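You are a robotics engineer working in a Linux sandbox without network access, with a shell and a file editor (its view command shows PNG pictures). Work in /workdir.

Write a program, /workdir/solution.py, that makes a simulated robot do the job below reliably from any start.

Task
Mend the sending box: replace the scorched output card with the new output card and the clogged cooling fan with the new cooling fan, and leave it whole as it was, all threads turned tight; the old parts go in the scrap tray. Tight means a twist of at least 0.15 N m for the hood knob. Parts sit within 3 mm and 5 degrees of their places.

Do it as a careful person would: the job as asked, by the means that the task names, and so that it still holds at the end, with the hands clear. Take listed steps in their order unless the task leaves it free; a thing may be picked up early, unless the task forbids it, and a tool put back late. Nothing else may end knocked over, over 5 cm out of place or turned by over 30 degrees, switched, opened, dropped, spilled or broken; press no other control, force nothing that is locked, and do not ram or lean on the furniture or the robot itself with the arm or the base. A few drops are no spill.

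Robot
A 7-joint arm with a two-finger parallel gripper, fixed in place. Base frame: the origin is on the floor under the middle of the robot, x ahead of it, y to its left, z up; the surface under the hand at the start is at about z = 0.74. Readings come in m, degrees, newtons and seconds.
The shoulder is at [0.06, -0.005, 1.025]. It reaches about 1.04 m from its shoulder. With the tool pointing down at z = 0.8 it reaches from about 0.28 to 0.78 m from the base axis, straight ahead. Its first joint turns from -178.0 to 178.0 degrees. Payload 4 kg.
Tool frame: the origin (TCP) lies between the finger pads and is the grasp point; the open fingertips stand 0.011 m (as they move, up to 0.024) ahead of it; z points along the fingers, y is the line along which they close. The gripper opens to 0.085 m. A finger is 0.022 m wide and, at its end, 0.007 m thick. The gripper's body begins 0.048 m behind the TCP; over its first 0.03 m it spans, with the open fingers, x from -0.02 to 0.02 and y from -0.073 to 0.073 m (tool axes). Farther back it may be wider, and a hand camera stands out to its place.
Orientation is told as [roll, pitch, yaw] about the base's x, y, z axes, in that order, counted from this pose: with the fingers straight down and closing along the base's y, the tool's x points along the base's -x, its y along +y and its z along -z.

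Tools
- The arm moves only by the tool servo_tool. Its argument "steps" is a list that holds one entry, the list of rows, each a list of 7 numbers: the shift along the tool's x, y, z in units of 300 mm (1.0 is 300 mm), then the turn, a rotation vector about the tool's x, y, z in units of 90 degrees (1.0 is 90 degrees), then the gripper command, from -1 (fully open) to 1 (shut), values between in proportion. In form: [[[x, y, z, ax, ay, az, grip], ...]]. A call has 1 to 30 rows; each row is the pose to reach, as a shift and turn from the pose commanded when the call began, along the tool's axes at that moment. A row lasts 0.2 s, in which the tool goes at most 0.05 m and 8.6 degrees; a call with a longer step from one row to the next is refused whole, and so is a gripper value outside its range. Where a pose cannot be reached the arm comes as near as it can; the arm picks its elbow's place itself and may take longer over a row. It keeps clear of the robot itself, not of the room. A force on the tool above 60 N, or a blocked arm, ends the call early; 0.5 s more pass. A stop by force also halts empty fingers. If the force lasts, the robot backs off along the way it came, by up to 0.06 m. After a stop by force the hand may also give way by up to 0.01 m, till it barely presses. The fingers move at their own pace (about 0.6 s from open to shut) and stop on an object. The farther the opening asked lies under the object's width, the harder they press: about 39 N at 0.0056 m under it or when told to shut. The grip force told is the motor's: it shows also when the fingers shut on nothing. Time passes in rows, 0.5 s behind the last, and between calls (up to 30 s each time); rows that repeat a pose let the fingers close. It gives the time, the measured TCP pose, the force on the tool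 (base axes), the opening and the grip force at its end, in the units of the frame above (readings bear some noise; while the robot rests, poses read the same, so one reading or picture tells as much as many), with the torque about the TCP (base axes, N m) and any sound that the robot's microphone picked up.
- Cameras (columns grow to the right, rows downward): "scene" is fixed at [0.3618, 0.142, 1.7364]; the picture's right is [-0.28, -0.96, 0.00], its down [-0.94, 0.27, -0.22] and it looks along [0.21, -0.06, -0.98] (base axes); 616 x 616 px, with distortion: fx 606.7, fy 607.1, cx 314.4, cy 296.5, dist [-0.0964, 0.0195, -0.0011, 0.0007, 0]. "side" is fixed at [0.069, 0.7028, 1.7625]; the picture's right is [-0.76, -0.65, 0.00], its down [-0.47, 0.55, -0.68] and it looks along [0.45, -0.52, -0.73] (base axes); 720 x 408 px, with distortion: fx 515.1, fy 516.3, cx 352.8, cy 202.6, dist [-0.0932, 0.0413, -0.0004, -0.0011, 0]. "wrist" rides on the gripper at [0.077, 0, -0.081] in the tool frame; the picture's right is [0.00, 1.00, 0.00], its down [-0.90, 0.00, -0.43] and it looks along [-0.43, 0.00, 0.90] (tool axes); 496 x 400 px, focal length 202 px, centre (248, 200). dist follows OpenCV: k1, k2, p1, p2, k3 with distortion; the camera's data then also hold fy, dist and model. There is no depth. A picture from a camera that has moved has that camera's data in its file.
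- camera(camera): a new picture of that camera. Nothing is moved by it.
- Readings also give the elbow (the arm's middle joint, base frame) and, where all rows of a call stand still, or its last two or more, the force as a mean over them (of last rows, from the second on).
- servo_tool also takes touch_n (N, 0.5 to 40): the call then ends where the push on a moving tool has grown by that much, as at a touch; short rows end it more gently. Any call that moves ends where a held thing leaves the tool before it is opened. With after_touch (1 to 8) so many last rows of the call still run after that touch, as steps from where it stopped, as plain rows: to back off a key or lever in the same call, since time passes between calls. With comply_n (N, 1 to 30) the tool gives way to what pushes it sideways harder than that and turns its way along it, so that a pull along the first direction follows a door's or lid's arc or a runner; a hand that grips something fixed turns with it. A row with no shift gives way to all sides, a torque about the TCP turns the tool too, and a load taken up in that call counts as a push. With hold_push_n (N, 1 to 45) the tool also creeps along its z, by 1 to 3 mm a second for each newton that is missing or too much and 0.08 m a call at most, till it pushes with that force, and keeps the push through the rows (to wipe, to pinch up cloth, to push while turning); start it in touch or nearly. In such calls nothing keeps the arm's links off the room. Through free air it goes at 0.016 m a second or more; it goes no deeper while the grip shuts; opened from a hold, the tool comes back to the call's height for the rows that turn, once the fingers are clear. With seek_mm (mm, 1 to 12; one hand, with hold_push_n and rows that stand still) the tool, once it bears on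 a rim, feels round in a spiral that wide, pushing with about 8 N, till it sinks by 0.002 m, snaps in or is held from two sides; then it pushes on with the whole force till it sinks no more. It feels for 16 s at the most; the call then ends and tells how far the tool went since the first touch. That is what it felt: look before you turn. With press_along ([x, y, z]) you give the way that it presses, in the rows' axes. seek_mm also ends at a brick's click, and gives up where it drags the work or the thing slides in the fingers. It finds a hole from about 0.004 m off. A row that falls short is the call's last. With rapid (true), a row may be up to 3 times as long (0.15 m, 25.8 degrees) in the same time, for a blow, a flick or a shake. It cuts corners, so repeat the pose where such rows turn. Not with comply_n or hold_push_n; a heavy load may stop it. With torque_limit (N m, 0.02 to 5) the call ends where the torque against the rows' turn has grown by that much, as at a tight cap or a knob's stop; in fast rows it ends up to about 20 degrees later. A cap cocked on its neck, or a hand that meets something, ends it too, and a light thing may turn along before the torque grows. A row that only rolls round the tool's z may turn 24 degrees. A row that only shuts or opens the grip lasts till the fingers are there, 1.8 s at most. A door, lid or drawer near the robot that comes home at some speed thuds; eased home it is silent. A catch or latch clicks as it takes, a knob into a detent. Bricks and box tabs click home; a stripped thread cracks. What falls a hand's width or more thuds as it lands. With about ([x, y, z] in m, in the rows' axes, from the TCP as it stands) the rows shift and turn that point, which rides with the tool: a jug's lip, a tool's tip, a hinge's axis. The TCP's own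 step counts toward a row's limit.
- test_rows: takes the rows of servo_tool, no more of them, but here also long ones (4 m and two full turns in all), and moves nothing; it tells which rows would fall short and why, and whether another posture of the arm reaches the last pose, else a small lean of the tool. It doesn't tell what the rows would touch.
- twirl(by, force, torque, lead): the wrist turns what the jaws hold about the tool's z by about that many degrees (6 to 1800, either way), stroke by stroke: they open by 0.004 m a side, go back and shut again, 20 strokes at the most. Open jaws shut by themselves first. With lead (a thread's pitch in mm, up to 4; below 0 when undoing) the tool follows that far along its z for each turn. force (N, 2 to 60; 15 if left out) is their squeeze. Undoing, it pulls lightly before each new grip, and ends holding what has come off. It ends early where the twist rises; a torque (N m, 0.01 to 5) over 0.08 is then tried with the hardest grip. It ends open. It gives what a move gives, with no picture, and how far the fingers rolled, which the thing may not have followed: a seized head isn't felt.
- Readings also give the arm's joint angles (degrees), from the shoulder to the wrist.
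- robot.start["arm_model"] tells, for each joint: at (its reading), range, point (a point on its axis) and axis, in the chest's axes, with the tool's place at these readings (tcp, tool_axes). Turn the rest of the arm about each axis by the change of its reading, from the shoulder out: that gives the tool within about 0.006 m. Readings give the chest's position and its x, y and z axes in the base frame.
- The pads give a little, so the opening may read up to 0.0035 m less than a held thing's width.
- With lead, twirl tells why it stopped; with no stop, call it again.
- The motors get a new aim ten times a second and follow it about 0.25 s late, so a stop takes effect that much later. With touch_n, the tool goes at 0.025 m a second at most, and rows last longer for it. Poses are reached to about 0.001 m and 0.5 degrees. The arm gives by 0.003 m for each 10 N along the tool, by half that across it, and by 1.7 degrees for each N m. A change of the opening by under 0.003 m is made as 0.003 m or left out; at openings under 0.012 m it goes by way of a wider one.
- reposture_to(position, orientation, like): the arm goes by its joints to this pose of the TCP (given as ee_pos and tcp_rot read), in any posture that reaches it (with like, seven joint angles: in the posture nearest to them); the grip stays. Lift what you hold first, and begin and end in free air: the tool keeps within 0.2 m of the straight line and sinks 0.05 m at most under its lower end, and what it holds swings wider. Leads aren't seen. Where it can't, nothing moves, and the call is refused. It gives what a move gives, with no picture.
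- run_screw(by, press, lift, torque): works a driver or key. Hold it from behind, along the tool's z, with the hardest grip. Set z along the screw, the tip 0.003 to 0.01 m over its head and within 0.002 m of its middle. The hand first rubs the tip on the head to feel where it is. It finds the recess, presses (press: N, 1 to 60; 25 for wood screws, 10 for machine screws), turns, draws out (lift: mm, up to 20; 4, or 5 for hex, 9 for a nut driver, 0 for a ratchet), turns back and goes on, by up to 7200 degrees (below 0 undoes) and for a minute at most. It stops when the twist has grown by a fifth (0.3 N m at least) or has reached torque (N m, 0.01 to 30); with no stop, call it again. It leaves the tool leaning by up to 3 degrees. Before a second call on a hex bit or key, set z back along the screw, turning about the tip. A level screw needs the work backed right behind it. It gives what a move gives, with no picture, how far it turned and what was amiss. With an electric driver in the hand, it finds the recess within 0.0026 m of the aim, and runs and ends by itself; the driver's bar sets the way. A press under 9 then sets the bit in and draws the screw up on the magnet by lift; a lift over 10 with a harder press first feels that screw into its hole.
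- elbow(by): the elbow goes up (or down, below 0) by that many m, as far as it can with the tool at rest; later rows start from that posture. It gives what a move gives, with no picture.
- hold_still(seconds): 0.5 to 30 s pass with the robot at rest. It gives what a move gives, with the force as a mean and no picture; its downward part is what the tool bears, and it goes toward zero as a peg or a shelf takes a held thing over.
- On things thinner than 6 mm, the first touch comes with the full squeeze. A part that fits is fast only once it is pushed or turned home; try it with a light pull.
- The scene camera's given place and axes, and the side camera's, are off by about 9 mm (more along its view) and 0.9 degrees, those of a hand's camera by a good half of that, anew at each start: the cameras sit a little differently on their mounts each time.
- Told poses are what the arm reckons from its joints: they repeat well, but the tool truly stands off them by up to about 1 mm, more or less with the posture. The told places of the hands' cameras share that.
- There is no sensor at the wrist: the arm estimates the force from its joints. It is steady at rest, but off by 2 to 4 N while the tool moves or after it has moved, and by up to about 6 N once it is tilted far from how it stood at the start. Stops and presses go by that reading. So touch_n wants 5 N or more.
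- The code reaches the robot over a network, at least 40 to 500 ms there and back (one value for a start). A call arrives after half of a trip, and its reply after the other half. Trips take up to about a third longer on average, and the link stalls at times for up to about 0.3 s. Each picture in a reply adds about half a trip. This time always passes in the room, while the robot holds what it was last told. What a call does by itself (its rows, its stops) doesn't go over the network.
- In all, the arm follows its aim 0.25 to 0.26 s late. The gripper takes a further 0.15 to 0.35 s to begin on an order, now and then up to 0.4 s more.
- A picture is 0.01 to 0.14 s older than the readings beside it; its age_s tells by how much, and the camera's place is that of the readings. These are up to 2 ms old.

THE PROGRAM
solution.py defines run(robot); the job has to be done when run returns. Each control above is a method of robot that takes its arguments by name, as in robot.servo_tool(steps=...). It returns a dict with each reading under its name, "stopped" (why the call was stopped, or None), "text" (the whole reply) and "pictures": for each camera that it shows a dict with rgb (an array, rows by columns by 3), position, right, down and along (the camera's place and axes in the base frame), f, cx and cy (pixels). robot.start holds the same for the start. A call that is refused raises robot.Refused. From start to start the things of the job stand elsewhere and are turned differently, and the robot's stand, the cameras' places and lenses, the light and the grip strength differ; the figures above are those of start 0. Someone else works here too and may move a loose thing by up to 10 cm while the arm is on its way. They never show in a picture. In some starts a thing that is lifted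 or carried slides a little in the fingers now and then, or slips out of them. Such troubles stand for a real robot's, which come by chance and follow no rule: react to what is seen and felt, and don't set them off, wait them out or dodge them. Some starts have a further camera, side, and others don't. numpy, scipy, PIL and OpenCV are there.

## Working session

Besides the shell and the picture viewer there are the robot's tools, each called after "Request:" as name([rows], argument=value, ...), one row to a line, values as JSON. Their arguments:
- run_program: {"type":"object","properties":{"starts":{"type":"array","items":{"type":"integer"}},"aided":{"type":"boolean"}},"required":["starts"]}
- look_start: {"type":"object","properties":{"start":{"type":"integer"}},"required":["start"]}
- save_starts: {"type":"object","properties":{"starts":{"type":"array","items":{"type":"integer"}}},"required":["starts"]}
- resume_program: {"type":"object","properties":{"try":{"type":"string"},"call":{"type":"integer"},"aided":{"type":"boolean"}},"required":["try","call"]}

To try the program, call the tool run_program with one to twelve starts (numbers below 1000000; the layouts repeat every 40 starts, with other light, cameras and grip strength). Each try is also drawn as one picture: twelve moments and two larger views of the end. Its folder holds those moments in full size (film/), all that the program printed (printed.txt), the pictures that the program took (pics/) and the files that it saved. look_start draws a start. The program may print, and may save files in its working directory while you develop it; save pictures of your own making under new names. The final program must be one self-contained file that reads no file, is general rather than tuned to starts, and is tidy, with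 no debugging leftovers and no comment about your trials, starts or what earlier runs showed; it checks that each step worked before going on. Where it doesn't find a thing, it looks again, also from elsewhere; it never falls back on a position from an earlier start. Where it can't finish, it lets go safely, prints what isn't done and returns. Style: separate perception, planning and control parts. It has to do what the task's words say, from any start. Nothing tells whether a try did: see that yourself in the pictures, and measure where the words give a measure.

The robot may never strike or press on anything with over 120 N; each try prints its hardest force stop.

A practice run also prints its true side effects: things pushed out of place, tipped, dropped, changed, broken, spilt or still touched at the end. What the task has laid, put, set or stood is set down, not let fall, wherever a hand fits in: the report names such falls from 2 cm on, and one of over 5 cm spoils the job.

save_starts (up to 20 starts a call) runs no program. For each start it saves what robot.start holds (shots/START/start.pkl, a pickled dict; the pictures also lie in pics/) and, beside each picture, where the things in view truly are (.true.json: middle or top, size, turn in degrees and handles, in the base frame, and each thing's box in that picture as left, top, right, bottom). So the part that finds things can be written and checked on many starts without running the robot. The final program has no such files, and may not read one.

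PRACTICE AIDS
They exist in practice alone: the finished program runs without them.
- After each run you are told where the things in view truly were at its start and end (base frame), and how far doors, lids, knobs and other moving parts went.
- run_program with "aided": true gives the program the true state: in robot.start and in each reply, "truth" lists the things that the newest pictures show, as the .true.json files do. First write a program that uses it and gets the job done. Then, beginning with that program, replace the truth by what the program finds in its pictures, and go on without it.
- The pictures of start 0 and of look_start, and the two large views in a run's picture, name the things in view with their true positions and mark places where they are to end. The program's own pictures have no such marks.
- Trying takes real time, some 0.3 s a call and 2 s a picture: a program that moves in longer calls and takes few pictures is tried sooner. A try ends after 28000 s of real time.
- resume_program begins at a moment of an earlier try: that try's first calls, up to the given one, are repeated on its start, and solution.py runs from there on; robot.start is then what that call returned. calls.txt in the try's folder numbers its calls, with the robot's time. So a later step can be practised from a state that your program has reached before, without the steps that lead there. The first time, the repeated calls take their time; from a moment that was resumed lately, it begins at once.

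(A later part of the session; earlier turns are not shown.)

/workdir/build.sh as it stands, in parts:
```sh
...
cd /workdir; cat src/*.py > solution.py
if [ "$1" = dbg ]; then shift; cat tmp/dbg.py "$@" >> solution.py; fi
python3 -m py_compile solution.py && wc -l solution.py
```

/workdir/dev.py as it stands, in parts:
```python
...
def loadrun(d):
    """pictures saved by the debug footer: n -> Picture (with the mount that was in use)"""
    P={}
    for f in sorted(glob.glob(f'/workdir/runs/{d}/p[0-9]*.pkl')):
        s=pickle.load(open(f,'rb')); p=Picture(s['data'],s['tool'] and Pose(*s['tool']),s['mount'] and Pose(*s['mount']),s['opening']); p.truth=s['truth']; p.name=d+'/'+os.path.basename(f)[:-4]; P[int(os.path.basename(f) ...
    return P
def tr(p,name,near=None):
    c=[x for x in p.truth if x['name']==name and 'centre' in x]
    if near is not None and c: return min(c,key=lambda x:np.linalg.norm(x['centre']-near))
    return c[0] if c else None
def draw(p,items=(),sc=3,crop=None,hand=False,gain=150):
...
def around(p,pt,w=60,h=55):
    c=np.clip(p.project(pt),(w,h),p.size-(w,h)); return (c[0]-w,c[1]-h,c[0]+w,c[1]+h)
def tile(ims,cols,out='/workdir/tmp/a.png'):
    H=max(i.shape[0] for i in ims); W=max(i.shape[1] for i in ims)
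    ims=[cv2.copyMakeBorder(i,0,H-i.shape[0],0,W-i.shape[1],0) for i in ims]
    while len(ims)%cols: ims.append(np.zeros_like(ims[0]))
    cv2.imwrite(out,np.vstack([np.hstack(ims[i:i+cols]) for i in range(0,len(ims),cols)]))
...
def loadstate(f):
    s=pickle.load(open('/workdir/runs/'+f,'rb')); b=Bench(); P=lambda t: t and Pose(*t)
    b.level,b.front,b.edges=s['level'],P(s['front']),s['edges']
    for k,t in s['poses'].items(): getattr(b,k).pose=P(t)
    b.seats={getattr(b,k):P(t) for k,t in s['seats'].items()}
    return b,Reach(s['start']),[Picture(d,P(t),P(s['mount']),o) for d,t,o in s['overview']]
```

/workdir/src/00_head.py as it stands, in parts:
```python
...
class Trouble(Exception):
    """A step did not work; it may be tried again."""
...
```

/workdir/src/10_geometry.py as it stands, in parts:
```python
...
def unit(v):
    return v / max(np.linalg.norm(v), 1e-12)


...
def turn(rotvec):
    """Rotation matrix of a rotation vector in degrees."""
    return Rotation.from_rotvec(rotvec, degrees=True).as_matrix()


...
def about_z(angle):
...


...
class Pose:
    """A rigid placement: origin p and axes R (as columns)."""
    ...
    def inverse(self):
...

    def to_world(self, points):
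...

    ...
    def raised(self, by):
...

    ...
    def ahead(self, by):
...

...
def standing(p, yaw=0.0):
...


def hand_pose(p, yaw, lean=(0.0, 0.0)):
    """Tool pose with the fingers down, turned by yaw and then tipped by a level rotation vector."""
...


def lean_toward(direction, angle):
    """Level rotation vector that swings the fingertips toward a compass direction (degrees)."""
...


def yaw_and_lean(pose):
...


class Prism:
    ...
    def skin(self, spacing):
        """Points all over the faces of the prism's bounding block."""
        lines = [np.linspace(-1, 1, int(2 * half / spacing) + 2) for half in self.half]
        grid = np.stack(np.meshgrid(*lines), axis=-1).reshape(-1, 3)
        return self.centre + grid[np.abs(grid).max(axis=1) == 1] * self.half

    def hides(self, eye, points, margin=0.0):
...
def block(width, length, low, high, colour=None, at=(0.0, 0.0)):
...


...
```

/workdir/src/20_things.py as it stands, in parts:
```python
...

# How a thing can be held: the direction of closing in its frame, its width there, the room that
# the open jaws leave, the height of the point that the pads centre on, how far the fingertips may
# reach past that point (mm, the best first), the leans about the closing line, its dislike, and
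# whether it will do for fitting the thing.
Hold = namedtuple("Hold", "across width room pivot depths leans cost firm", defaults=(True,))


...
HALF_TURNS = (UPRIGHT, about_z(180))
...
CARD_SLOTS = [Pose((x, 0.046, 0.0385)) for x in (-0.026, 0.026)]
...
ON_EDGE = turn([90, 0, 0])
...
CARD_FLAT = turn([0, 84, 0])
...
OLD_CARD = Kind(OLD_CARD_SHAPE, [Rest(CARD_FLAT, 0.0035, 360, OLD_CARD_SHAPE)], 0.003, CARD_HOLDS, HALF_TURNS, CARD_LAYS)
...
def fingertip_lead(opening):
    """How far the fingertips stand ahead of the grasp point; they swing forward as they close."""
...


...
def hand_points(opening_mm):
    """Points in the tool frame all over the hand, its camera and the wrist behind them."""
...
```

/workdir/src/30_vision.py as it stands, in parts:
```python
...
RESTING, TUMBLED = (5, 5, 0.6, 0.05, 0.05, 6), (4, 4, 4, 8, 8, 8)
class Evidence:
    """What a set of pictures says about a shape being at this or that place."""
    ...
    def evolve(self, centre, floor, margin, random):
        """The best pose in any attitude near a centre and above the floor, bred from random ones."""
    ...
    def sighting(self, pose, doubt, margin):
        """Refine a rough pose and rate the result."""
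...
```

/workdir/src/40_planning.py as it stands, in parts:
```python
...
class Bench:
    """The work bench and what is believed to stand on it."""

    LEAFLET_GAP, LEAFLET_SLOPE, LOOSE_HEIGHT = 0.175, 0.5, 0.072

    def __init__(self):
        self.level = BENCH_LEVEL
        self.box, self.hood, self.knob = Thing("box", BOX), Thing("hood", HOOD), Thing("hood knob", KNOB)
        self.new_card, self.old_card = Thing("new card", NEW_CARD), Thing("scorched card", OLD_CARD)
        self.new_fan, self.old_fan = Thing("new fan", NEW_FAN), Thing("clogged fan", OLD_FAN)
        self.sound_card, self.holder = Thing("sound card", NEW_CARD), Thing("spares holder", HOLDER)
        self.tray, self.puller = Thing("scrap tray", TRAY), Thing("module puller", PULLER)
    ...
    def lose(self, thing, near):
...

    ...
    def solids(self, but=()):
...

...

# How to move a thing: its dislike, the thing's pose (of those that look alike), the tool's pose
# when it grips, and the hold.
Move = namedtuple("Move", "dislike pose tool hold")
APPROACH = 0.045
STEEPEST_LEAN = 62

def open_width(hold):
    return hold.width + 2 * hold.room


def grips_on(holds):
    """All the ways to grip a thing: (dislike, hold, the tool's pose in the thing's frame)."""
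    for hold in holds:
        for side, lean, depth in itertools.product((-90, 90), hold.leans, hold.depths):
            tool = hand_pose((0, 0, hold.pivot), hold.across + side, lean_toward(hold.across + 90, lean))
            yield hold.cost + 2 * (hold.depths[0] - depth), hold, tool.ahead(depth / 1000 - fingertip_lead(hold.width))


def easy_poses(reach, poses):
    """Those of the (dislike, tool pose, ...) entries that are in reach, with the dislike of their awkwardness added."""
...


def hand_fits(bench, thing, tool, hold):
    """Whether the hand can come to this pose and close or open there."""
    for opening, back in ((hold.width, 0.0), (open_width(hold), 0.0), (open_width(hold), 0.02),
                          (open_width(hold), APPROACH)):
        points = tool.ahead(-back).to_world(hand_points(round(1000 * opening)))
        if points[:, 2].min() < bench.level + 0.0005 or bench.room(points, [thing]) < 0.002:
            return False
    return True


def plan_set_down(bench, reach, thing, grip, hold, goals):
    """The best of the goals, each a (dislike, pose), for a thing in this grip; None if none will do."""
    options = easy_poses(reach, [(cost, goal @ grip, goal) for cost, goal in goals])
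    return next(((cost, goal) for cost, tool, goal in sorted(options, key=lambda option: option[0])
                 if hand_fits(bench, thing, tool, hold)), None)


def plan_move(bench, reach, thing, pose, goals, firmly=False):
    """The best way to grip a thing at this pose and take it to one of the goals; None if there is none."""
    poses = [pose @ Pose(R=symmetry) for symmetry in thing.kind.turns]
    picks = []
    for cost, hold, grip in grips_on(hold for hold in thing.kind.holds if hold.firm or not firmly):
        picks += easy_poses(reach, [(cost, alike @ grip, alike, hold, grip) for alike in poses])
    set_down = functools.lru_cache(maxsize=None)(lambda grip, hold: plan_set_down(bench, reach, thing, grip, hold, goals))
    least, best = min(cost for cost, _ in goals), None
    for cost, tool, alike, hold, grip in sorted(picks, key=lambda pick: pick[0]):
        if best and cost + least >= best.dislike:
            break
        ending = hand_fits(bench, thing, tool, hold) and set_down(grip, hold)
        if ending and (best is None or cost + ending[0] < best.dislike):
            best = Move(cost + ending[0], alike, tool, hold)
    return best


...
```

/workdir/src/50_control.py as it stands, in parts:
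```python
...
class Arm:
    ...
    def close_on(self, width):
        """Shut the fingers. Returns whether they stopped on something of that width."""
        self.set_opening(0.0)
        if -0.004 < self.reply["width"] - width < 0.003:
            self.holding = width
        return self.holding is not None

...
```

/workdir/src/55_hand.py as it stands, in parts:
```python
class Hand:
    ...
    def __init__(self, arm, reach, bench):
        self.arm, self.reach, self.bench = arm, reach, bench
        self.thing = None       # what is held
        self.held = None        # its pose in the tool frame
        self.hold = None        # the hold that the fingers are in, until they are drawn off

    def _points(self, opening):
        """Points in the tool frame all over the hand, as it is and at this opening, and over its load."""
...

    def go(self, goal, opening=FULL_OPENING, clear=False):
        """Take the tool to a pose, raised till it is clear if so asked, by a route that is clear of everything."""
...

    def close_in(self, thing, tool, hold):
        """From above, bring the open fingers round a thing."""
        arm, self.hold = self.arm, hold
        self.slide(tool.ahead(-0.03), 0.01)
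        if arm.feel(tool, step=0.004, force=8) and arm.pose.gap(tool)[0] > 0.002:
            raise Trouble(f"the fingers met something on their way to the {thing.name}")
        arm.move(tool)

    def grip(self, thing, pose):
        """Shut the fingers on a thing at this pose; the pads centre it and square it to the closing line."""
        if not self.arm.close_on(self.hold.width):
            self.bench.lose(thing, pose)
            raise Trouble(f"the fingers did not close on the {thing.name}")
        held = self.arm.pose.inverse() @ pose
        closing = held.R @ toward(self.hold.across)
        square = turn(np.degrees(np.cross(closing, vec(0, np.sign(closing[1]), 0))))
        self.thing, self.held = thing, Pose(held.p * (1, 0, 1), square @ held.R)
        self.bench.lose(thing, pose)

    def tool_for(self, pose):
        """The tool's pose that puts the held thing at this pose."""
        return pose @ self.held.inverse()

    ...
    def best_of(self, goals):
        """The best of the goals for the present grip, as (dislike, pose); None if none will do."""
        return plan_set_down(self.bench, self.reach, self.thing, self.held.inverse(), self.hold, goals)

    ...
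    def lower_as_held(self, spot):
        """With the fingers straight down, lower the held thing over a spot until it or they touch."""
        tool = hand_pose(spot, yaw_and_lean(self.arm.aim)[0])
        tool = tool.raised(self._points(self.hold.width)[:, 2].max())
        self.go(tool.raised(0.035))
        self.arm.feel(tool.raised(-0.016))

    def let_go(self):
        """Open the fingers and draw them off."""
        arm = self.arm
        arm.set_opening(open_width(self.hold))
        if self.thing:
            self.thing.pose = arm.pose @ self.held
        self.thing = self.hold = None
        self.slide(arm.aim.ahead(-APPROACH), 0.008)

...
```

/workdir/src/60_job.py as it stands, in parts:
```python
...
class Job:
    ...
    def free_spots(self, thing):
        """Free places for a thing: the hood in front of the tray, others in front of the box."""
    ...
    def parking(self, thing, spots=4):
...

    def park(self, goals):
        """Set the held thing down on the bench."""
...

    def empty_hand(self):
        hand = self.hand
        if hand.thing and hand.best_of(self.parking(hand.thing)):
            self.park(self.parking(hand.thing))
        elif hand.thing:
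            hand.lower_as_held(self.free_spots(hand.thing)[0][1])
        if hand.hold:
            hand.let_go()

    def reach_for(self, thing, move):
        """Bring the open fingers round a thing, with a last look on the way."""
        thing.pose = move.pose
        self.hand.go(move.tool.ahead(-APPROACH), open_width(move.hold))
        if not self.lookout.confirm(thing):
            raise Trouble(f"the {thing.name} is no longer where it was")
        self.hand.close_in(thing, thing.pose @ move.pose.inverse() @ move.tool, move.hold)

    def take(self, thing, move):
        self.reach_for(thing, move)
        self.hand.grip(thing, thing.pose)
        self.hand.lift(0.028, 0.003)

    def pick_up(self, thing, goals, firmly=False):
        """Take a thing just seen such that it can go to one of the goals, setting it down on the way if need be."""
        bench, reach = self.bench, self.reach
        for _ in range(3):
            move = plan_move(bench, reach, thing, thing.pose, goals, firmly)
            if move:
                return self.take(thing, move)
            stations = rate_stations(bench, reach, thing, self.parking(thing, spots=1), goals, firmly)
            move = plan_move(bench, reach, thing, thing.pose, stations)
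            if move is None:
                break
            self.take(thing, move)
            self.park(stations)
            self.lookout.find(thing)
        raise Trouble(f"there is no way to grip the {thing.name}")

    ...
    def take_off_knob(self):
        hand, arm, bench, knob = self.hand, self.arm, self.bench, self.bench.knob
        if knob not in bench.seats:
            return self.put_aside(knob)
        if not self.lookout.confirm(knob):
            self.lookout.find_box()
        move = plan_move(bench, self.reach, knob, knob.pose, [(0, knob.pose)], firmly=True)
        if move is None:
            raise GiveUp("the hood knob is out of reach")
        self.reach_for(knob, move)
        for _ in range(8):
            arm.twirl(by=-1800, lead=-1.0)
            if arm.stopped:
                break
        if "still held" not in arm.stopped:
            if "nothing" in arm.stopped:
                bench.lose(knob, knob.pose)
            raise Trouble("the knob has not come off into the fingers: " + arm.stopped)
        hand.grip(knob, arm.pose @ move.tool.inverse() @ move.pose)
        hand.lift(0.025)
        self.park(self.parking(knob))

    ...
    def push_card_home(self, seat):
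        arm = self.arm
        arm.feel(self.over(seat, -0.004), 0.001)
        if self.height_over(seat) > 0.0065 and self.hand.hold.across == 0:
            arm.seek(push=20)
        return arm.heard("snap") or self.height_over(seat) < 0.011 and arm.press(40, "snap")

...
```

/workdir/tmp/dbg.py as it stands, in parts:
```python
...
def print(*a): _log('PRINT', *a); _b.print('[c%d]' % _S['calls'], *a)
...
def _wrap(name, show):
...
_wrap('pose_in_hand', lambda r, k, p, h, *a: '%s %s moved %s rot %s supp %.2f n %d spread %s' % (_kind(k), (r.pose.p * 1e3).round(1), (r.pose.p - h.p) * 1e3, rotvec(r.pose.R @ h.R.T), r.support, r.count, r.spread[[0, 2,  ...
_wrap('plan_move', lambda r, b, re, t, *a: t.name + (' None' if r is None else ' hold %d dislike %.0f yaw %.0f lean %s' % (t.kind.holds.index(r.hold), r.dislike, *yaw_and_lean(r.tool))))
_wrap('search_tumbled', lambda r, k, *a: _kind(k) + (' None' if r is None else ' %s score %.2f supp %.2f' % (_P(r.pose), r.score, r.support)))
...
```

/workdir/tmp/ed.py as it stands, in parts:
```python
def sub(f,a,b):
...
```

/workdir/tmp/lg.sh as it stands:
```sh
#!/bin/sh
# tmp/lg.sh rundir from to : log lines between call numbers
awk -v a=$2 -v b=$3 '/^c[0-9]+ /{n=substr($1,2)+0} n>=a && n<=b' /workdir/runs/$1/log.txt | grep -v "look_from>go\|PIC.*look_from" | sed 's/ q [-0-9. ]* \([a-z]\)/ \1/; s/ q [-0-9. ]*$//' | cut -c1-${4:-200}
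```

```bash
cd /workdir; tmp/lg.sh 029_start57 68 112 170 | grep -v "fit <gen\|close_in\|PIC"; echo; tmp/lg.sh 029_start43 64 90 170 | grep -v "fit <gen\|close_in\|PIC"; cat > tmp/v1.py <<'E'
from dev import *
ims=[]
for d,name,near,ns in (('029_start57','scorched output card',None,(21,23,24,26)),('029_start43','scorched output card',None,(21,22,23,24)),('029_start45','cooling fan',None,(-4,-3,-2,-1))):
    P=loadrun(d); K=sorted(P)
    for n in ns:
        p=P[n if n>0 else K[n]]; t=tr(p,name) or tr(P[K[-1]],name); print(d,n,t and (t['centre'],t['yaw'],t['tilt']))
        c=np.array(t['centre']) if t else p.tool.p
        ims.append(draw(p,[],sc=2.5,crop=around(p,c,64,56)))
tile(ims,4)
E
./py tmp/v1.py
```

```text
c68 t350 scrap>pick_up>take>lift>_drop_follow [0.6995, 0.0754, 0.8389] [0.0, -0.1, -89.9] F [-0.1, -0.7, -1.0] w 0.008 28.0 heard: pop
c69 t353 scrap>go>_drop_follow [0.7376, -0.1029, 0.9076] [14.5, -8.1, -150.9] F [-0.4, -0.4, -1.4] w 0.008 27.6
INJECT drop scorched card 15 26 [ 738.2 -111.4  877.5] y121.1 t16.7
c70 t355 scrap>go>_drop_follow [0.7382, -0.1021, 0.9075] [14.6, -8.1, -150.8] F [-0.3, -0.7, -1.9] w 0.016 0.1 heard: thud
c71 t356 scrap>go>_drop_follow [0.7416, -0.1199, 0.908] [16.8, -7.3, -156.8] F [0.4, -3.6, -0.3] w 0.0 22.6
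PRINT put the scorched card in the scrap tray: injected drop of scorched card
c72 t358 empty_hand>let_go>set_opening>_drop_follow [0.7417, -0.1198, 0.9081] [16.8, -7.3, -157.3] F [0.8, -3.0, -0.1] w 0.026 0.0
c73 t360 empty_hand>let_go>_drop_follow [0.7422, -0.1058, 0.9509] [16.8, -7.3, -157.3] F [1.7, -1.7, -2.7] w 0.026 0.0
    fit measure_box [723.7  29.5 738.6] y0.9 t0.3 x [-1.78  0.13 -0.47 -0.25 -0.08  0.74] supp 1.00 n 763
    search OLD_CARD [773.4 -35.5 742.6] y-170.9 t84.0 score 0.34 supp 0.29 7.8s
    search_tumbled OLD_CARD [943.2  -1.  785.3] y-160.9 t107.0 score 0.59 supp 0.57 2.7s
    search OLD_CARD [913.6  -0.3 741.9] y-179.4 t84.0 score 0.07 supp 0.33 1.1s
    search OLD_CARD [913.6  -0.3 741.9] y-179.4 t84.0 score 0.07 supp 0.33 1.1s
    search_tumbled OLD_CARD [949.4   5.6 783.4] y-169.9 t98.3 score 0.60 supp 0.46 4.3s
    fit measure_box [724.4  29.  738.9] y0.8 t0.0 x [ 0.71 -0.46 -0.14  0.05 -0.   -0.16] supp 0.92 n 581
    search OLD_CARD [ 629.4 -229.2  742.6] y178.8 t84.0 score 0.47 supp 0.40 8.8s
    search_tumbled OLD_CARD [ 651.2 -131.8  764.1] y90.8 t31.5 score 0.44 supp 0.61 2.1s
    search OLD_CARD [ 651.  -127.2  742.2] y103.2 t84.0 score 0.17 supp 0.36 1.2s
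    search OLD_CARD [ 651.  -127.2  742.2] y103.2 t84.0 score 0.17 supp 0.36 1.2s
    search_tumbled OLD_CARD [ 653.1 -118.3  762.6] y89.2 t179.1 score 0.38 supp 0.95 3.4s
    plan_move scorched card None 0.0s
    plan_move scorched card None 0.0s
PRINT put the scorched card in the scrap tray: there is no way to grip the scorched card
    search OLD_CARD [ 653.2 -118.8  742.7] y89.9 t84.0 score 0.24 supp 0.37 0.5s
    search OLD_CARD [ 653.2 -118.8  742.7] y89.9 t84.0 score 0.24 supp 0.37 0.5s
    search_tumbled OLD_CARD [ 655.8 -129.2  761.7] y85.5 t24.0 score 0.37 supp 0.70 1.7s
    plan_move scorched card hold 0 dislike 40 yaw 177 lean [-23.59  -4.28] 0.5s
c100 t460 scrap>pick_up>take>reach_for>go>_drop_follow [0.6492, -0.0983, 0.8334] [23.3, 5.6, 177.8] F [1.1, -1.8, -1.7] w 0.0265 0.1
PRINT put the scorched card in the scrap tray: the scorched card is no longer where it was
    search OLD_CARD [ 657.  -104.7  742.6] y-131.0 t84.0 score 0.23 supp 0.26 0.5s
    search OLD_CARD [ 657.  -104.7  742.6] y-131.0 t84.0 score 0.23 supp 0.26 0.5s
    search_tumbled OLD_CARD [ 636.2 -142.8  805.5] y79.1 t26.0 score 0.48 supp 0.40 1.5s

c64 t326 scrap>pick_up>take>grip>close_on>set_opening>_drop_follow [0.5494, 0.0246, 0.8098] [0.0, -0.2, -89.4] F [-0.9, -1.0, -0.9] w 0.0079 23.0
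c65 t329 scrap>pick_up>take>lift>_drop_follow [0.5493, 0.0252, 0.8376] [0.0, -0.2, -89.4] F [-0.7, -1.5, -1.9] w 0.0079 22.7 heard: pop
c66 t330 scrap>go>_drop_follow [0.5493, 0.025, 0.8858] [0.0, -0.1, -89.4] F [-0.2, -1.3, -1.9] w 0.0079 22.7
INJECT drop scorched card 3 27 [549.3  25.7 852.9] y-179.5 t0.2
c67 t332 scrap>go>_drop_follow [0.5492, 0.025, 0.8856] [0.0, -0.2, -89.4] F [-0.2, -1.4, -1.8] w 0.0158 0.2
c68 t333 scrap>go>_drop_follow [0.5496, 0.0253, 0.9016] [0.0, -0.2, -89.4] F [-0.3, -1.3, -1.6] w 0.0 18.7
PRINT put the scorched card in the scrap tray: injected drop of scorched card
c69 t334 empty_hand>let_go>set_opening>_drop_follow [0.5495, 0.0253, 0.9016] [0.0, -0.2, -89.4] F [0.0, -1.2, -1.6] w 0.0261 0.0
c70 t336 empty_hand>let_go>_drop_follow [0.5495, 0.0247, 0.947] [0.0, -0.2, -89.4] F [0.0, -1.7, -0.9] w 0.0261 0.0
    fit measure_box [575.1 -20.6 738.1] y0.9 t0.1 x [-0.6   0.03 -0.27  0.1   0.09  0.4 ] supp 0.94 n 1141
    search OLD_CARD [ 616.4 -101.4  741.9] y88.4 t84.0 score 0.34 supp 0.21 6.6s
    search_tumbled OLD_CARD [550.8  16.8 772.1] y175.1 t65.4 score 0.49 supp 0.59 3.0s
    search OLD_CARD [526.   18.5 741.7] y-7.1 t84.0 score 0.27 supp 0.15 1.2s
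    search OLD_CARD [526.   18.5 741.7] y-7.1 t84.0 score 0.27 supp 0.15 1.2s
    search_tumbled OLD_CARD [551.3  14.5 779.2] y178.8 t65.5 score 0.60 supp 0.48 4.3s
    fit measure_box [574.9 -20.2 738.3] y0.7 t0.1 x [-0.18  0.39 -0.13 -0.08  0.03 -0.13] supp 0.71 n 581
    search OLD_CARD [ 479.3 -232.   741.9] y178.7 t84.0 score 0.41 supp 0.57 7.9s
    search_tumbled OLD_CARD [ 483.4 -232.5  762.6] y162.5 t41.1 score 0.43 supp 0.59 2.2s
029_start57 21 ([0.653, -0.118, 0.762], -1.0, 180)
029_start57 23 ([0.653, -0.118, 0.762], -1.0, 180)
029_start57 24 ([0.653, -0.118, 0.762], -1.0, 180)
029_start57 26 ([0.653, -0.118, 0.762], -1.0, 180)
029_start43 21 ([0.549, 0.021, 0.784], -89.0, 12)
029_start43 22 ([0.549, 0.021, 0.784], -89.0, 12)
029_start43 23 ([0.549, 0.021, 0.784], -89.0, 12)
029_start43 24 ([0.549, 0.021, 0.784], -89.0, 12)
029_start45 -4 ([0.67, -0.028, 0.78], -172.0, 0)
029_start45 -3 ([0.67, -0.028, 0.78], -172.0, 0)
029_start45 -2 ([0.67, -0.028, 0.78], -172.0, 0)
029_start45 -1 ([0.67, -0.028, 0.78], -172.0, 0)
```

View /workdir/tmp/a.png

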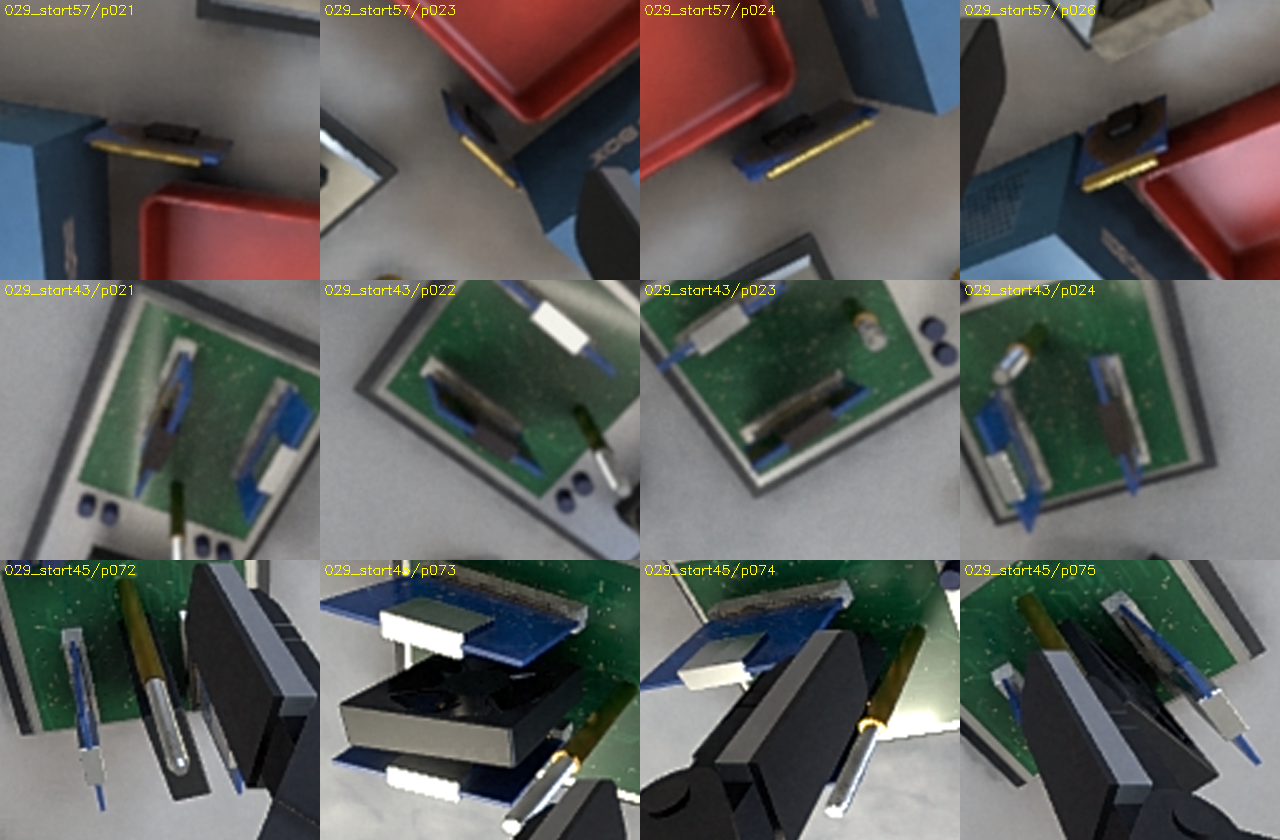

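```bash
cd /workdir && cat > tmp/v2.py <<'E'
from dev import *
import glob
def laststate(d,c):
    fs=[(int(f.split('_c')[-1][:-4]),f) for f in glob.glob(f'/workdir/runs/{d}/state_c*.pkl')]
    return loadstate(max(x for x in fs if x[0]<=c)[1].split('runs/')[1])
ims=[]
for d,c,ns in (('029_start43',66,(21,22,23,24)),('029_start57',70,(21,22,23,24))):
    P=loadrun(d); b,reach,_=laststate(d,c); b.lose(b.old_card,None); pics=[P[n] for n in ns]
    t=tr(pics[0],'scorched output card')
    ev=Evidence(pics,OLD_CARD.shape,b.solids()); rnd=np.random.default_rng(0)
    if '43' in d: g=b.box.pose@CARD_SLOTS[0].raised(0.004)
    else: g=Pose(t['centre'],about_z(89)@turn([180,0,0]))
    s=ev.sighting(g,TUMBLED,0.003); print(d,'guess',s.pose.p,s.pose.yaw,s.pose.tilt,s.score,s.support)
    for k in range(6):
        t0=time.time(); q=ev.evolve(np.array(t['centre']),b.level-0.001,0.003,rnd); s2=ev.sighting(q,TUMBLED,0.003); print('   ',s2.pose.p,'%.0f %.0f %.2f %.2f %.1fs'%(s2.pose.yaw,s2.pose.tilt,s2.score,s2.support,time.time()-t0))
    for p,m in zip(pics,ev.maps):
        cr=around(p,np.array(t['centre']),50,45); ims.append(draw(p,[(OLD_CARD.shape,s.pose)],sc=3,crop=cr))
    for p,m in zip(pics,ev.maps):
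        x0,y0,x1,y1=[int(v) for v in around(p,np.array(t['centre']),50,45)]
        im=np.dstack([np.nan_to_num(m['sooty'],nan=0.4)]*2+[np.nan_to_num(m['yellow'],nan=.4)])[y0:y1,x0:x1]
        ims.append(cv2.resize((im*255).astype(np.uint8),None,fx=3,fy=3,interpolation=0))
tile(ims,4)
E
./py tmp/v2.py
```

```text
029_start43 guess [0.55  0.026 0.776] 1.0187763099583478 3.094869271941645 0.3879039135433179 0.5135135135135135
    [0.551 0.018 0.798] 0 164 0.52 0.38 0.3s
    [0.551 0.018 0.798] -180 165 0.52 0.38 0.3s
    [0.551 0.015 0.781] -3 65 0.59 0.55 0.3s
    [0.549 0.018 0.775] -180 62 0.40 0.53 0.3s
    [0.551 0.017 0.773] 175 65 0.48 0.57 0.3s
    [0.551 0.015 0.78 ] -3 66 0.60 0.54 0.3s
029_start57 guess [ 0.653 -0.118  0.763] 89.29966943662346 178.91678387810464 0.1968099353877328 0.8875739644970414
    [ 0.671 -0.129  0.774] -101 126 0.23 0.21 0.3s
    [ 0.65  -0.13   0.764] 59 45 0.21 0.27 0.3s
    [ 0.656 -0.127  0.756] -118 114 0.29 0.34 0.3s
    [ 0.656 -0.127  0.756] 63 114 0.29 0.36 0.3s
    [ 0.656 -0.127  0.756] -117 114 0.29 0.35 0.3s
    [ 0.645 -0.138  0.768] -101 52 0.20 0.34 0.3s
```

View /workdir/tmp/a.png

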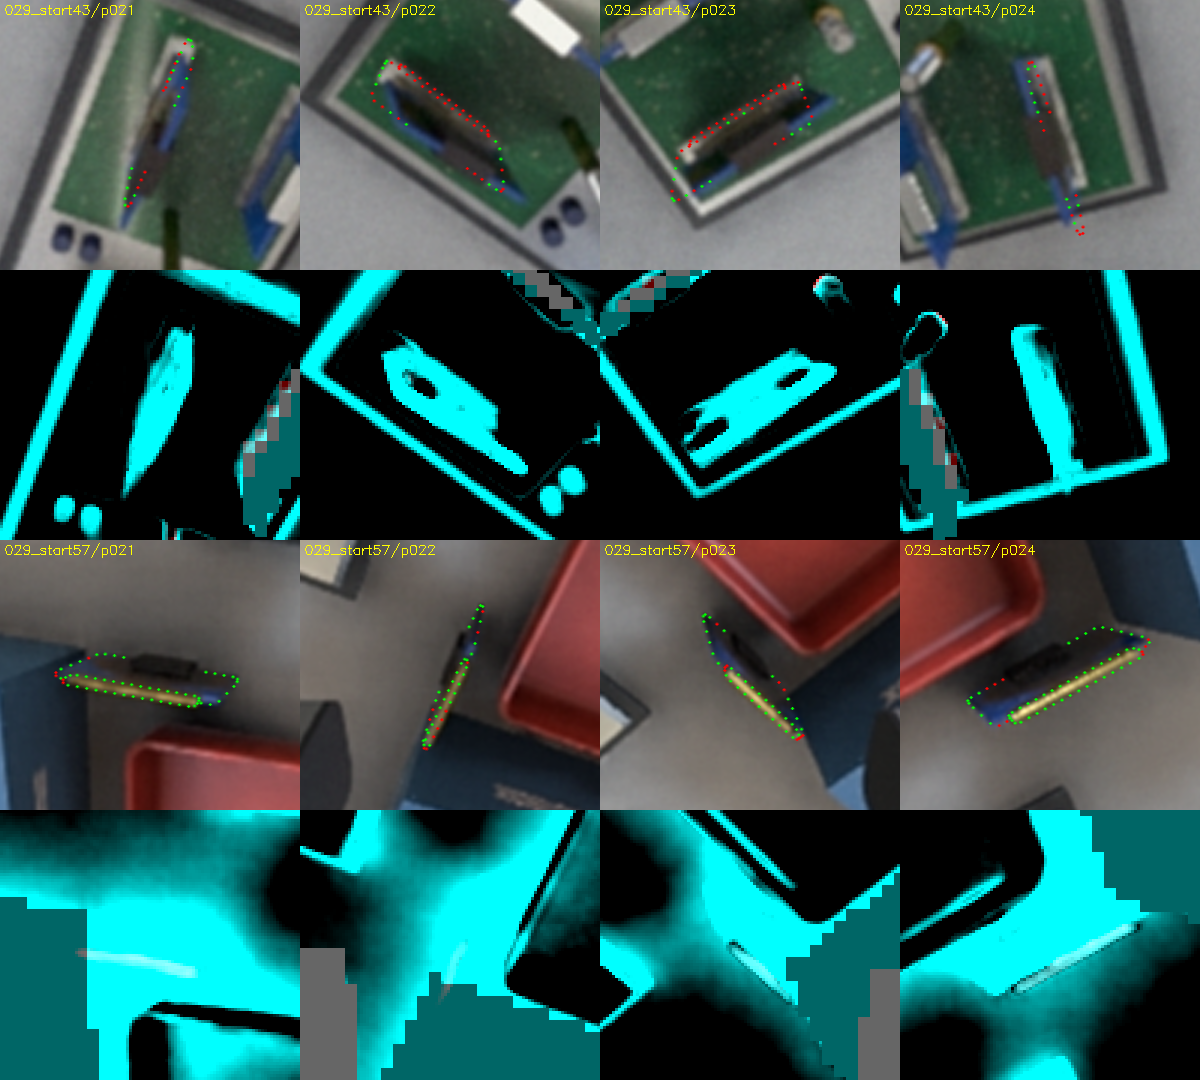

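```bash
cd /workdir && cp -r src old3 && cat > tmp/e1.py <<'E'
from ed import sub
# ---- grips
sub('src/20_things.py','''# How a thing can be held: the direction of closing in its frame, its width there, the room that
# the open jaws leave, the height of the point that the pads centre on, how far the fingertips may
# reach past that point (mm, the best first), the leans about the closing line, its dislike, and
# whether it will do for fitting the thing.
Hold = namedtuple("Hold", "across width room pivot depths leans cost firm", defaults=(True,))
''','''# A family of grips: the direction of closing in the thing's frame, its width there, the room that
# the open jaws leave, the height of the point that the pads centre on, how far the fingertips may
# reach past that point (mm, the best first), the leans about the closing line, its dislike, and
# whether it will do for fitting the thing.
Hold = namedtuple("Hold", "across width room pivot depths leans cost firm", defaults=(True,))
''')
sub('src/40_planning.py','''# How to move a thing: its dislike, the thing's pose (of those that look alike), the tool's pose
# when it grips, and the hold.
Move = namedtuple("Move", "dislike pose tool hold")
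''','''# A grip: its dislike, the tool's pose in the thing's frame, the thing's width there, and the
# opening that the jaws come with.
Grip = namedtuple("Grip", "dislike tool width opening")
# How to take a thing: the dislike, its pose (of those that look alike), and the grip.
Move = namedtuple("Move", "dislike pose grip")
''')
sub('src/40_planning.py','''def open_width(hold):
    return hold.width + 2 * hold.room


def grips_on(holds):
    """All the ways to grip a thing: (dislike, hold, the tool's pose in the thing's frame)."""
    for hold in holds:
        for side, lean, depth in itertools.product((-90, 90), hold.leans, hold.depths):
            tool = hand_pose((0, 0, hold.pivot), hold.across + side, lean_toward(hold.across + 90, lean))
            yield hold.cost + 2 * (hold.depths[0] - depth), hold, tool.ahead(depth / 1000 - fingertip_lead(hold.width))
''','''def usual_grips(holds):
    for hold in holds:
        for side, lean, depth in itertools.product((-90, 90), hold.leans, hold.depths):
            tool = hand_pose((0, 0, hold.pivot), hold.across + side, lean_toward(hold.across + 90, lean))
            yield Grip(hold.cost + 2 * (hold.depths[0] - depth), tool.ahead(depth / 1000 - fingertip_lead(hold.width)),
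                       hold.width, hold.width + 2 * hold.room)


def makeshift_grips(shape, pose):
    """Grips from above on any two opposite faces of a thing at this pose, down to a pinch on a corner."""
    size, normals = shape[0].half.max(), shape[0].normals
    skin = np.vstack([part.skin(size / 30) for part in shape])
    for closing in normals[normals @ (1.0, 0.01, 1e-4) > 0]:
        steepest = unit(np.cross(closing, np.cross(-pose.R[2], closing)))
        if abs(closing @ pose.R[2]) > 0.85:
            continue
        for lean, aside in itertools.product(range(-50, 51, 10), (0.0, -0.4, 0.4, -0.8, 0.8, -1.1, 1.1)):
            fingers = turn(lean * closing) @ steepest
            axes = np.c_[np.cross(closing, fingers), closing, fingers]
            lane = skin @ axes
            lane = lane[np.abs(lane[:, 0] - aside * size) < 0.010]
            for depth in (0.018, 0.013, 0.010, 0.008, 0.006, 0.005, 0.004, 0.003) if len(lane) else ():
                tip = lane[:, 2].min() + depth
                pinched = lane[lane[:, 2] < tip]
                width, middle = np.ptp(pinched[:, 1]), (pinched[:, 1].max() + pinched[:, 1].min()) / 2
                bite, span = (lambda touched: (tip - touched[:, 2].min(), np.ptp(touched[:, 0])))(
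                    pinched[np.abs(pinched[:, 1] - middle) > width / 2 - 0.0012])
                if width > 0.07 or bite < 0.002 or bite * span < 2e-5:
                    continue
                tool = Pose(axes @ (aside * size, middle, tip - fingertip_lead(width)), axes)
                for (room, cramped), turned in itertools.product(((0.007, 0), (0.003, 25)), HALF_TURNS):
                    yield Grip(0.002 / (bite * span) + 15 * abs(aside) + cramped, tool @ Pose(R=turned),
                               width, max(width + 2 * room, 0.012))
''')
sub('src/40_planning.py','''def hand_fits(bench, thing, tool, hold):
    """Whether the hand can come to this pose and close or open there."""
    for opening, back in ((hold.width, 0.0), (open_width(hold), 0.0), (open_width(hold), 0.02),
                          (open_width(hold), APPROACH)):
        points = tool.ahead(-back).to_world(hand_points(round(1000 * opening)))
        if points[:, 2].min() < bench.level + 0.0005 or bench.room(points, [thing]) < 0.002:
            return False
    return True


def plan_set_down(bench, reach, thing, grip, hold, goals):
    """The best of the goals, each a (dislike, pose), for a thing in this grip; None if none will do."""
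    options = easy_poses(reach, [(cost, goal @ grip, goal) for cost, goal in goals])
    return next(((cost, goal) for cost, tool, goal in sorted(options, key=lambda option: option[0])
                 if hand_fits(bench, thing, tool, hold)), None)
''','''def hand_fits(bench, thing, tool, grip, margin=0.002):
    """Whether the hand can come to this pose and close or open there."""
    for opening, back in ((grip.width, 0.0), (grip.opening, 0.0), (grip.opening, 0.02), (grip.opening, APPROACH)):
        points = tool.ahead(-back).to_world(hand_points(round(1000 * opening)))
        if points[:, 2].min() < bench.level + 0.0005 or bench.room(points, [thing]) < margin:
            return False
    return True


def plan_set_down(bench, reach, thing, grip, goals):
    """The best of the goals, each a (dislike, pose), for a thing in this grip; None if none will do."""
    options = easy_poses(reach, [(cost, goal @ grip.tool, goal) for cost, goal in goals])
    return next(((cost, goal) for cost, tool, goal in sorted(options, key=lambda option: option[0])
                 if hand_fits(bench, thing, tool, grip)), None)
''')
sub('src/40_planning.py','''    picks = []
    for cost, hold, grip in grips_on(hold for hold in thing.kind.holds if hold.firm or not firmly):
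        picks += easy_poses(reach, [(cost, alike @ grip, alike, hold, grip) for alike in poses])
    set_down = functools.lru_cache(maxsize=None)(lambda grip, hold: plan_set_down(bench, reach, thing, grip, hold, goals))
    least, best = min(cost for cost, _ in goals), None
    for cost, tool, alike, hold, grip in sorted(picks, key=lambda pick: pick[0]):
        if best and cost + least >= best.dislike:
            break
        ending = hand_fits(bench, thing, tool, hold) and set_down(grip, hold)
        if ending and (best is None or cost + ending[0] < best.dislike):
            best = Move(cost + ending[0], alike, tool, hold)
    return best
''','''    grips = usual_grips(hold for hold in thing.kind.holds if hold.firm or not firmly)
    picks = easy_poses(reach, [(grip.dislike, alike @ grip.tool, alike, grip) for grip in grips for alike in poses])
    set_down = functools.lru_cache(maxsize=None)(lambda grip: plan_set_down(bench, reach, thing, grip, goals))
    least, best = min(cost for cost, _ in goals), None
    for cost, tool, alike, grip in sorted(picks, key=lambda pick: pick[0]):
        if best and cost + least >= best.dislike:
            break
        ending = hand_fits(bench, thing, tool, grip) and set_down(grip)
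        if ending and (best is None or cost + ending[0] < best.dislike):
            best = Move(cost + ending[0], alike, grip)
    return best


def plan_rescue(bench, reach, thing):
    """The best way to get hold of a thing at all; None if there is none."""
    grips = makeshift_grips(thing.kind.shape, thing.pose)
    picks = sorted(easy_poses(reach, [(grip.dislike, thing.pose @ grip.tool, grip) for grip in grips]),
                   key=lambda pick: pick[0])
    return next((Move(cost, thing.pose, grip) for margin in (0.002, 0.0) for cost, tool, grip in picks
                 if hand_fits(bench, thing, tool, grip, margin)), None)
''')
sub('src/40_planning.py','0.175, 0.5, 0.072','0.175, 0.5, 0.084')
sub('src/10_geometry.py','''        """Points all over the faces of the prism's bounding block."""
        lines = [np.linspace(-1, 1, int(2 * half / spacing) + 2) for half in self.half]
        grid = np.stack(np.meshgrid(*lines), axis=-1).reshape(-1, 3)
        return self.centre + grid[np.abs(grid).max(axis=1) == 1] * self.half
''','''        """Points all over the prism's faces."""
        lines = [np.linspace(-1, 1, int(2 * half / spacing) + 2) for half in self.half]
        grid = np.stack(np.meshgrid(*lines), axis=-1).reshape(-1, 3)
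        rays = grid[np.abs(grid).max(axis=1) == 1] * self.half
        return self.centre + rays / (rays @ self.normals.T / (self.offsets - self.normals @ self.centre)).max(axis=1)[:, None]
''')
# ---- hand
s=open('/workdir/src/55_hand.py').read()
s=s.replace('''        self.hold = None        # the hold that the fingers are in, until they are drawn off''','''        self.grip = None        # the grip that the fingers are in, until they are drawn off''')
s=s.replace('''    def close_in(self, thing, tool, hold):
        """From above, bring the open fingers round a thing."""
        arm, self.hold = self.arm, hold
''','''    def close_in(self, thing, grip):
        """From above, bring the open fingers round a thing."""
        arm, tool, self.grip = self.arm, thing.pose @ grip.tool, grip
''')
a=s.index('    def grip(self, thing, pose):'); b=s.index('    def tool_for(')
s=s[:a]+'''    def close_on(self, thing, pose):
        """Shut the fingers on a thing at this pose; the pads centre it and square it to the closing line."""
        self.bench.lose(thing, pose)
        if not self.arm.close_on(self.grip.width):
            raise Trouble(f"the fingers did not close on the {thing.name}")
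        miss = self.arm.pose.inverse() @ pose @ self.grip.tool
        square = turn(np.degrees(np.cross(miss.R[:, 1], (0, 1, 0))))
        self.thing, self.held = thing, Pose(miss.p * (1, 0, 1), square @ miss.R) @ self.grip.tool.inverse()

'''+s[b:]
s=s.replace('self.thing, self.held.inverse(), self.hold, goals)','self.thing, self.grip._replace(tool=self.held.inverse()), goals)')
s=s.replace('self._points(self.hold.width)','self._points(self.grip.width)').replace('open_width(self.hold)','self.grip.opening').replace('self.thing = self.hold = None','self.thing = self.grip = None')
open('/workdir/src/55_hand.py','w').write(s)
s=open('/workdir/src/60_job.py').read()
s=s.replace('if hand.hold:','if hand.grip:')
s=s.replace('''        self.hand.go(move.tool.ahead(-APPROACH), open_width(move.hold))''','''        self.hand.go((move.pose @ move.grip.tool).ahead(-APPROACH), move.grip.opening)''')
s=s.replace('self.hand.close_in(thing, thing.pose @ move.pose.inverse() @ move.tool, move.hold)','self.hand.close_in(thing, move.grip)')
s=s.replace('self.hand.grip(thing, thing.pose)','self.hand.close_on(thing, thing.pose)')
s=s.replace('hand.grip(knob, arm.pose @ move.tool.inverse() @ move.pose)','hand.close_on(knob, arm.pose @ move.grip.tool.inverse())')
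s=s.replace('self.hand.hold.across == 0','self.hand.grip.width < 0.01')
s=s.replace('''        for _ in range(3):
            move = plan_move(bench, reach, thing, thing.pose, goals, firmly)''','''        for _ in range(4):
            move = plan_move(bench, reach, thing, thing.pose, goals, firmly)''')
s=s.replace('''            move = plan_move(bench, reach, thing, thing.pose, stations)
            if move is None:
                break
            self.take(thing, move)
            self.park(stations)
''','''            move = plan_move(bench, reach, thing, thing.pose, stations) or plan_rescue(bench, reach, thing)
            if move is None:
                break
            self.take(thing, move)
            self.empty_hand(stations)
''')
s=s.replace('''    def empty_hand(self):
        hand = self.hand
        if hand.thing and hand.best_of(self.parking(hand.thing)):
            self.park(self.parking(hand.thing))
        elif hand.thing:
            hand.lower_as_held(self.free_spots(hand.thing)[0][1])
''','''    def empty_hand(self, goals=None):
        """Set down what is held, at one of the goals or parking places if the grip allows, and free the fingers."""
        hand = self.hand
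        if hand.thing:
            goals = goals or self.parking(hand.thing)
            if hand.best_of(goals):
                return self.park(goals)
            hand.lower_as_held(self.free_spots(hand.thing)[0][1])
''')
open('/workdir/src/60_job.py','w').write(s)
sub('src/50_control.py','''        if -0.004 < self.reply["width"] - width < 0.003:
''','''        if max(width - 0.004, 0.0008) < self.reply["width"] < width + 0.003:
''')
sub('tmp/dbg.py',"""' hold %d dislike %.0f yaw %.0f lean %s' % (t.kind.holds.index(r.hold), r.dislike, *yaw_and_lean(r.tool))))""","""' w %.0f/%.0f dislike %.0f yaw %.0f lean %s' % (r.grip.width*1e3, r.grip.opening*1e3, r.dislike, *yaw_and_lean(r.pose @ r.grip.tool))))
_wrap('plan_rescue', lambda r, b, re, t, *a: t.name + (' None' if r is None else ' w %.0f/%.0f dislike %.0f yaw %.0f lean %s' % (r.grip.width*1e3, r.grip.opening*1e3, r.dislike, *yaw_and_lean(r.pose @ r.grip.tool))))""")
E
./py tmp/e1.py; grep -n "hold\b" src/5*.py src/6*.py; cat >> dev.py <<'E'
def laststate(d,c):
    fs=[(int(f.split('_c')[-1][:-4]),f) for f in glob.glob(f'/workdir/runs/{d}/state_c*.pkl')]
    return loadstate(max(x for x in fs if x[0]<=c)[1].split('runs/')[1])
E
cat > tmp/v2.py <<'E'
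from dev import *
def show(b,reach,th):
    t=time.time(); r=plan_rescue(b,reach,th)
    print(th.name, None if r is None else ('w %.0f/%.0f dislike %.0f yaw %.0f lean %s'%(r.grip.width*1e3,r.grip.opening*1e3,r.dislike,*yaw_and_lean(r.pose@r.grip.tool)), r.grip.tool.p*1e3),'%.1fs'%(time.time()-t))
b,reach,_=laststate('029_start45',190); b.new_fan.pose=Pose((.670,-.028,.7785),about_z(-82)); show(b,reach,b.new_fan)
b.new_fan.pose=Pose((.55,0.05,b.level+.0075),about_z(20)@ON_EDGE); show(b,reach,b.new_fan)
b.knob.pose=Pose((.55,0.15,b.level+.014),about_z(20)@ON_EDGE); show(b,reach,b.knob)
b.knob.pose=Pose((.55,0.15,b.level+.0085),about_z(20)); show(b,reach,b.knob)
show(b,reach,b.hood)
b,reach,_=laststate('029_start57',70); b.lose(b.old_card,None); b.hood.pose=standing((.549,-.131,b.level),0); b.old_card.pose=Pose((.653,-.118,.763),about_z(89)@turn([180,0,0])); show(b,reach,b.old_card)
b.old_card.pose=Pose((.55,.15,b.level+.0035),about_z(30)@CARD_FLAT); show(b,reach,b.old_card)
b.old_card.pose=b.box.pose@CARD_SLOTS[0].raised(0.005)@Pose(R=turn([12,0,0])); show(b,reach,b.old_card)
E
./py tmp/v2.py
```

```text
new fan ('w 14/20 dislike 52 yaw 98 lean [29.708  4.175]', array([24.083,  0.   , 41.713])) 4.5s
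new fan ('w 50/64 dislike 8 yaw -160 lean [-0. -0.]', array([ 0.   , 15.002, -0.15 ])) 0.9s
hood knob ('w 16/30 dislike 6 yaw -160 lean [-0. -0.]', array([ 0.   , 20.156, -0.5  ])) 2.1s
hood knob ('w 27/41 dislike 14 yaw -168 lean [ 0. -0.]', array([-0.   , -0.   , 18.332])) 3.8s
hood ('w 30/44 dislike 10 yaw 90 lean [ 0. -0.]', array([ 0.   , -0.158, 90.636])) 0.2s
scorched card ('w 2/16 dislike 6 yaw 179 lean [ 0. -0.]', array([  0.   ,   0.   , -28.795])) 0.5s
scorched card ('w 56/70 dislike 20 yaw -150 lean [-0.  0.]', array([-16.795,   0.   ,   1.765])) 0.7s
scorched card ('w 8/22 dislike 7 yaw -90 lean [-0.  0.]', array([ 0.   ,  6.593, 31.016])) 0.6s
```

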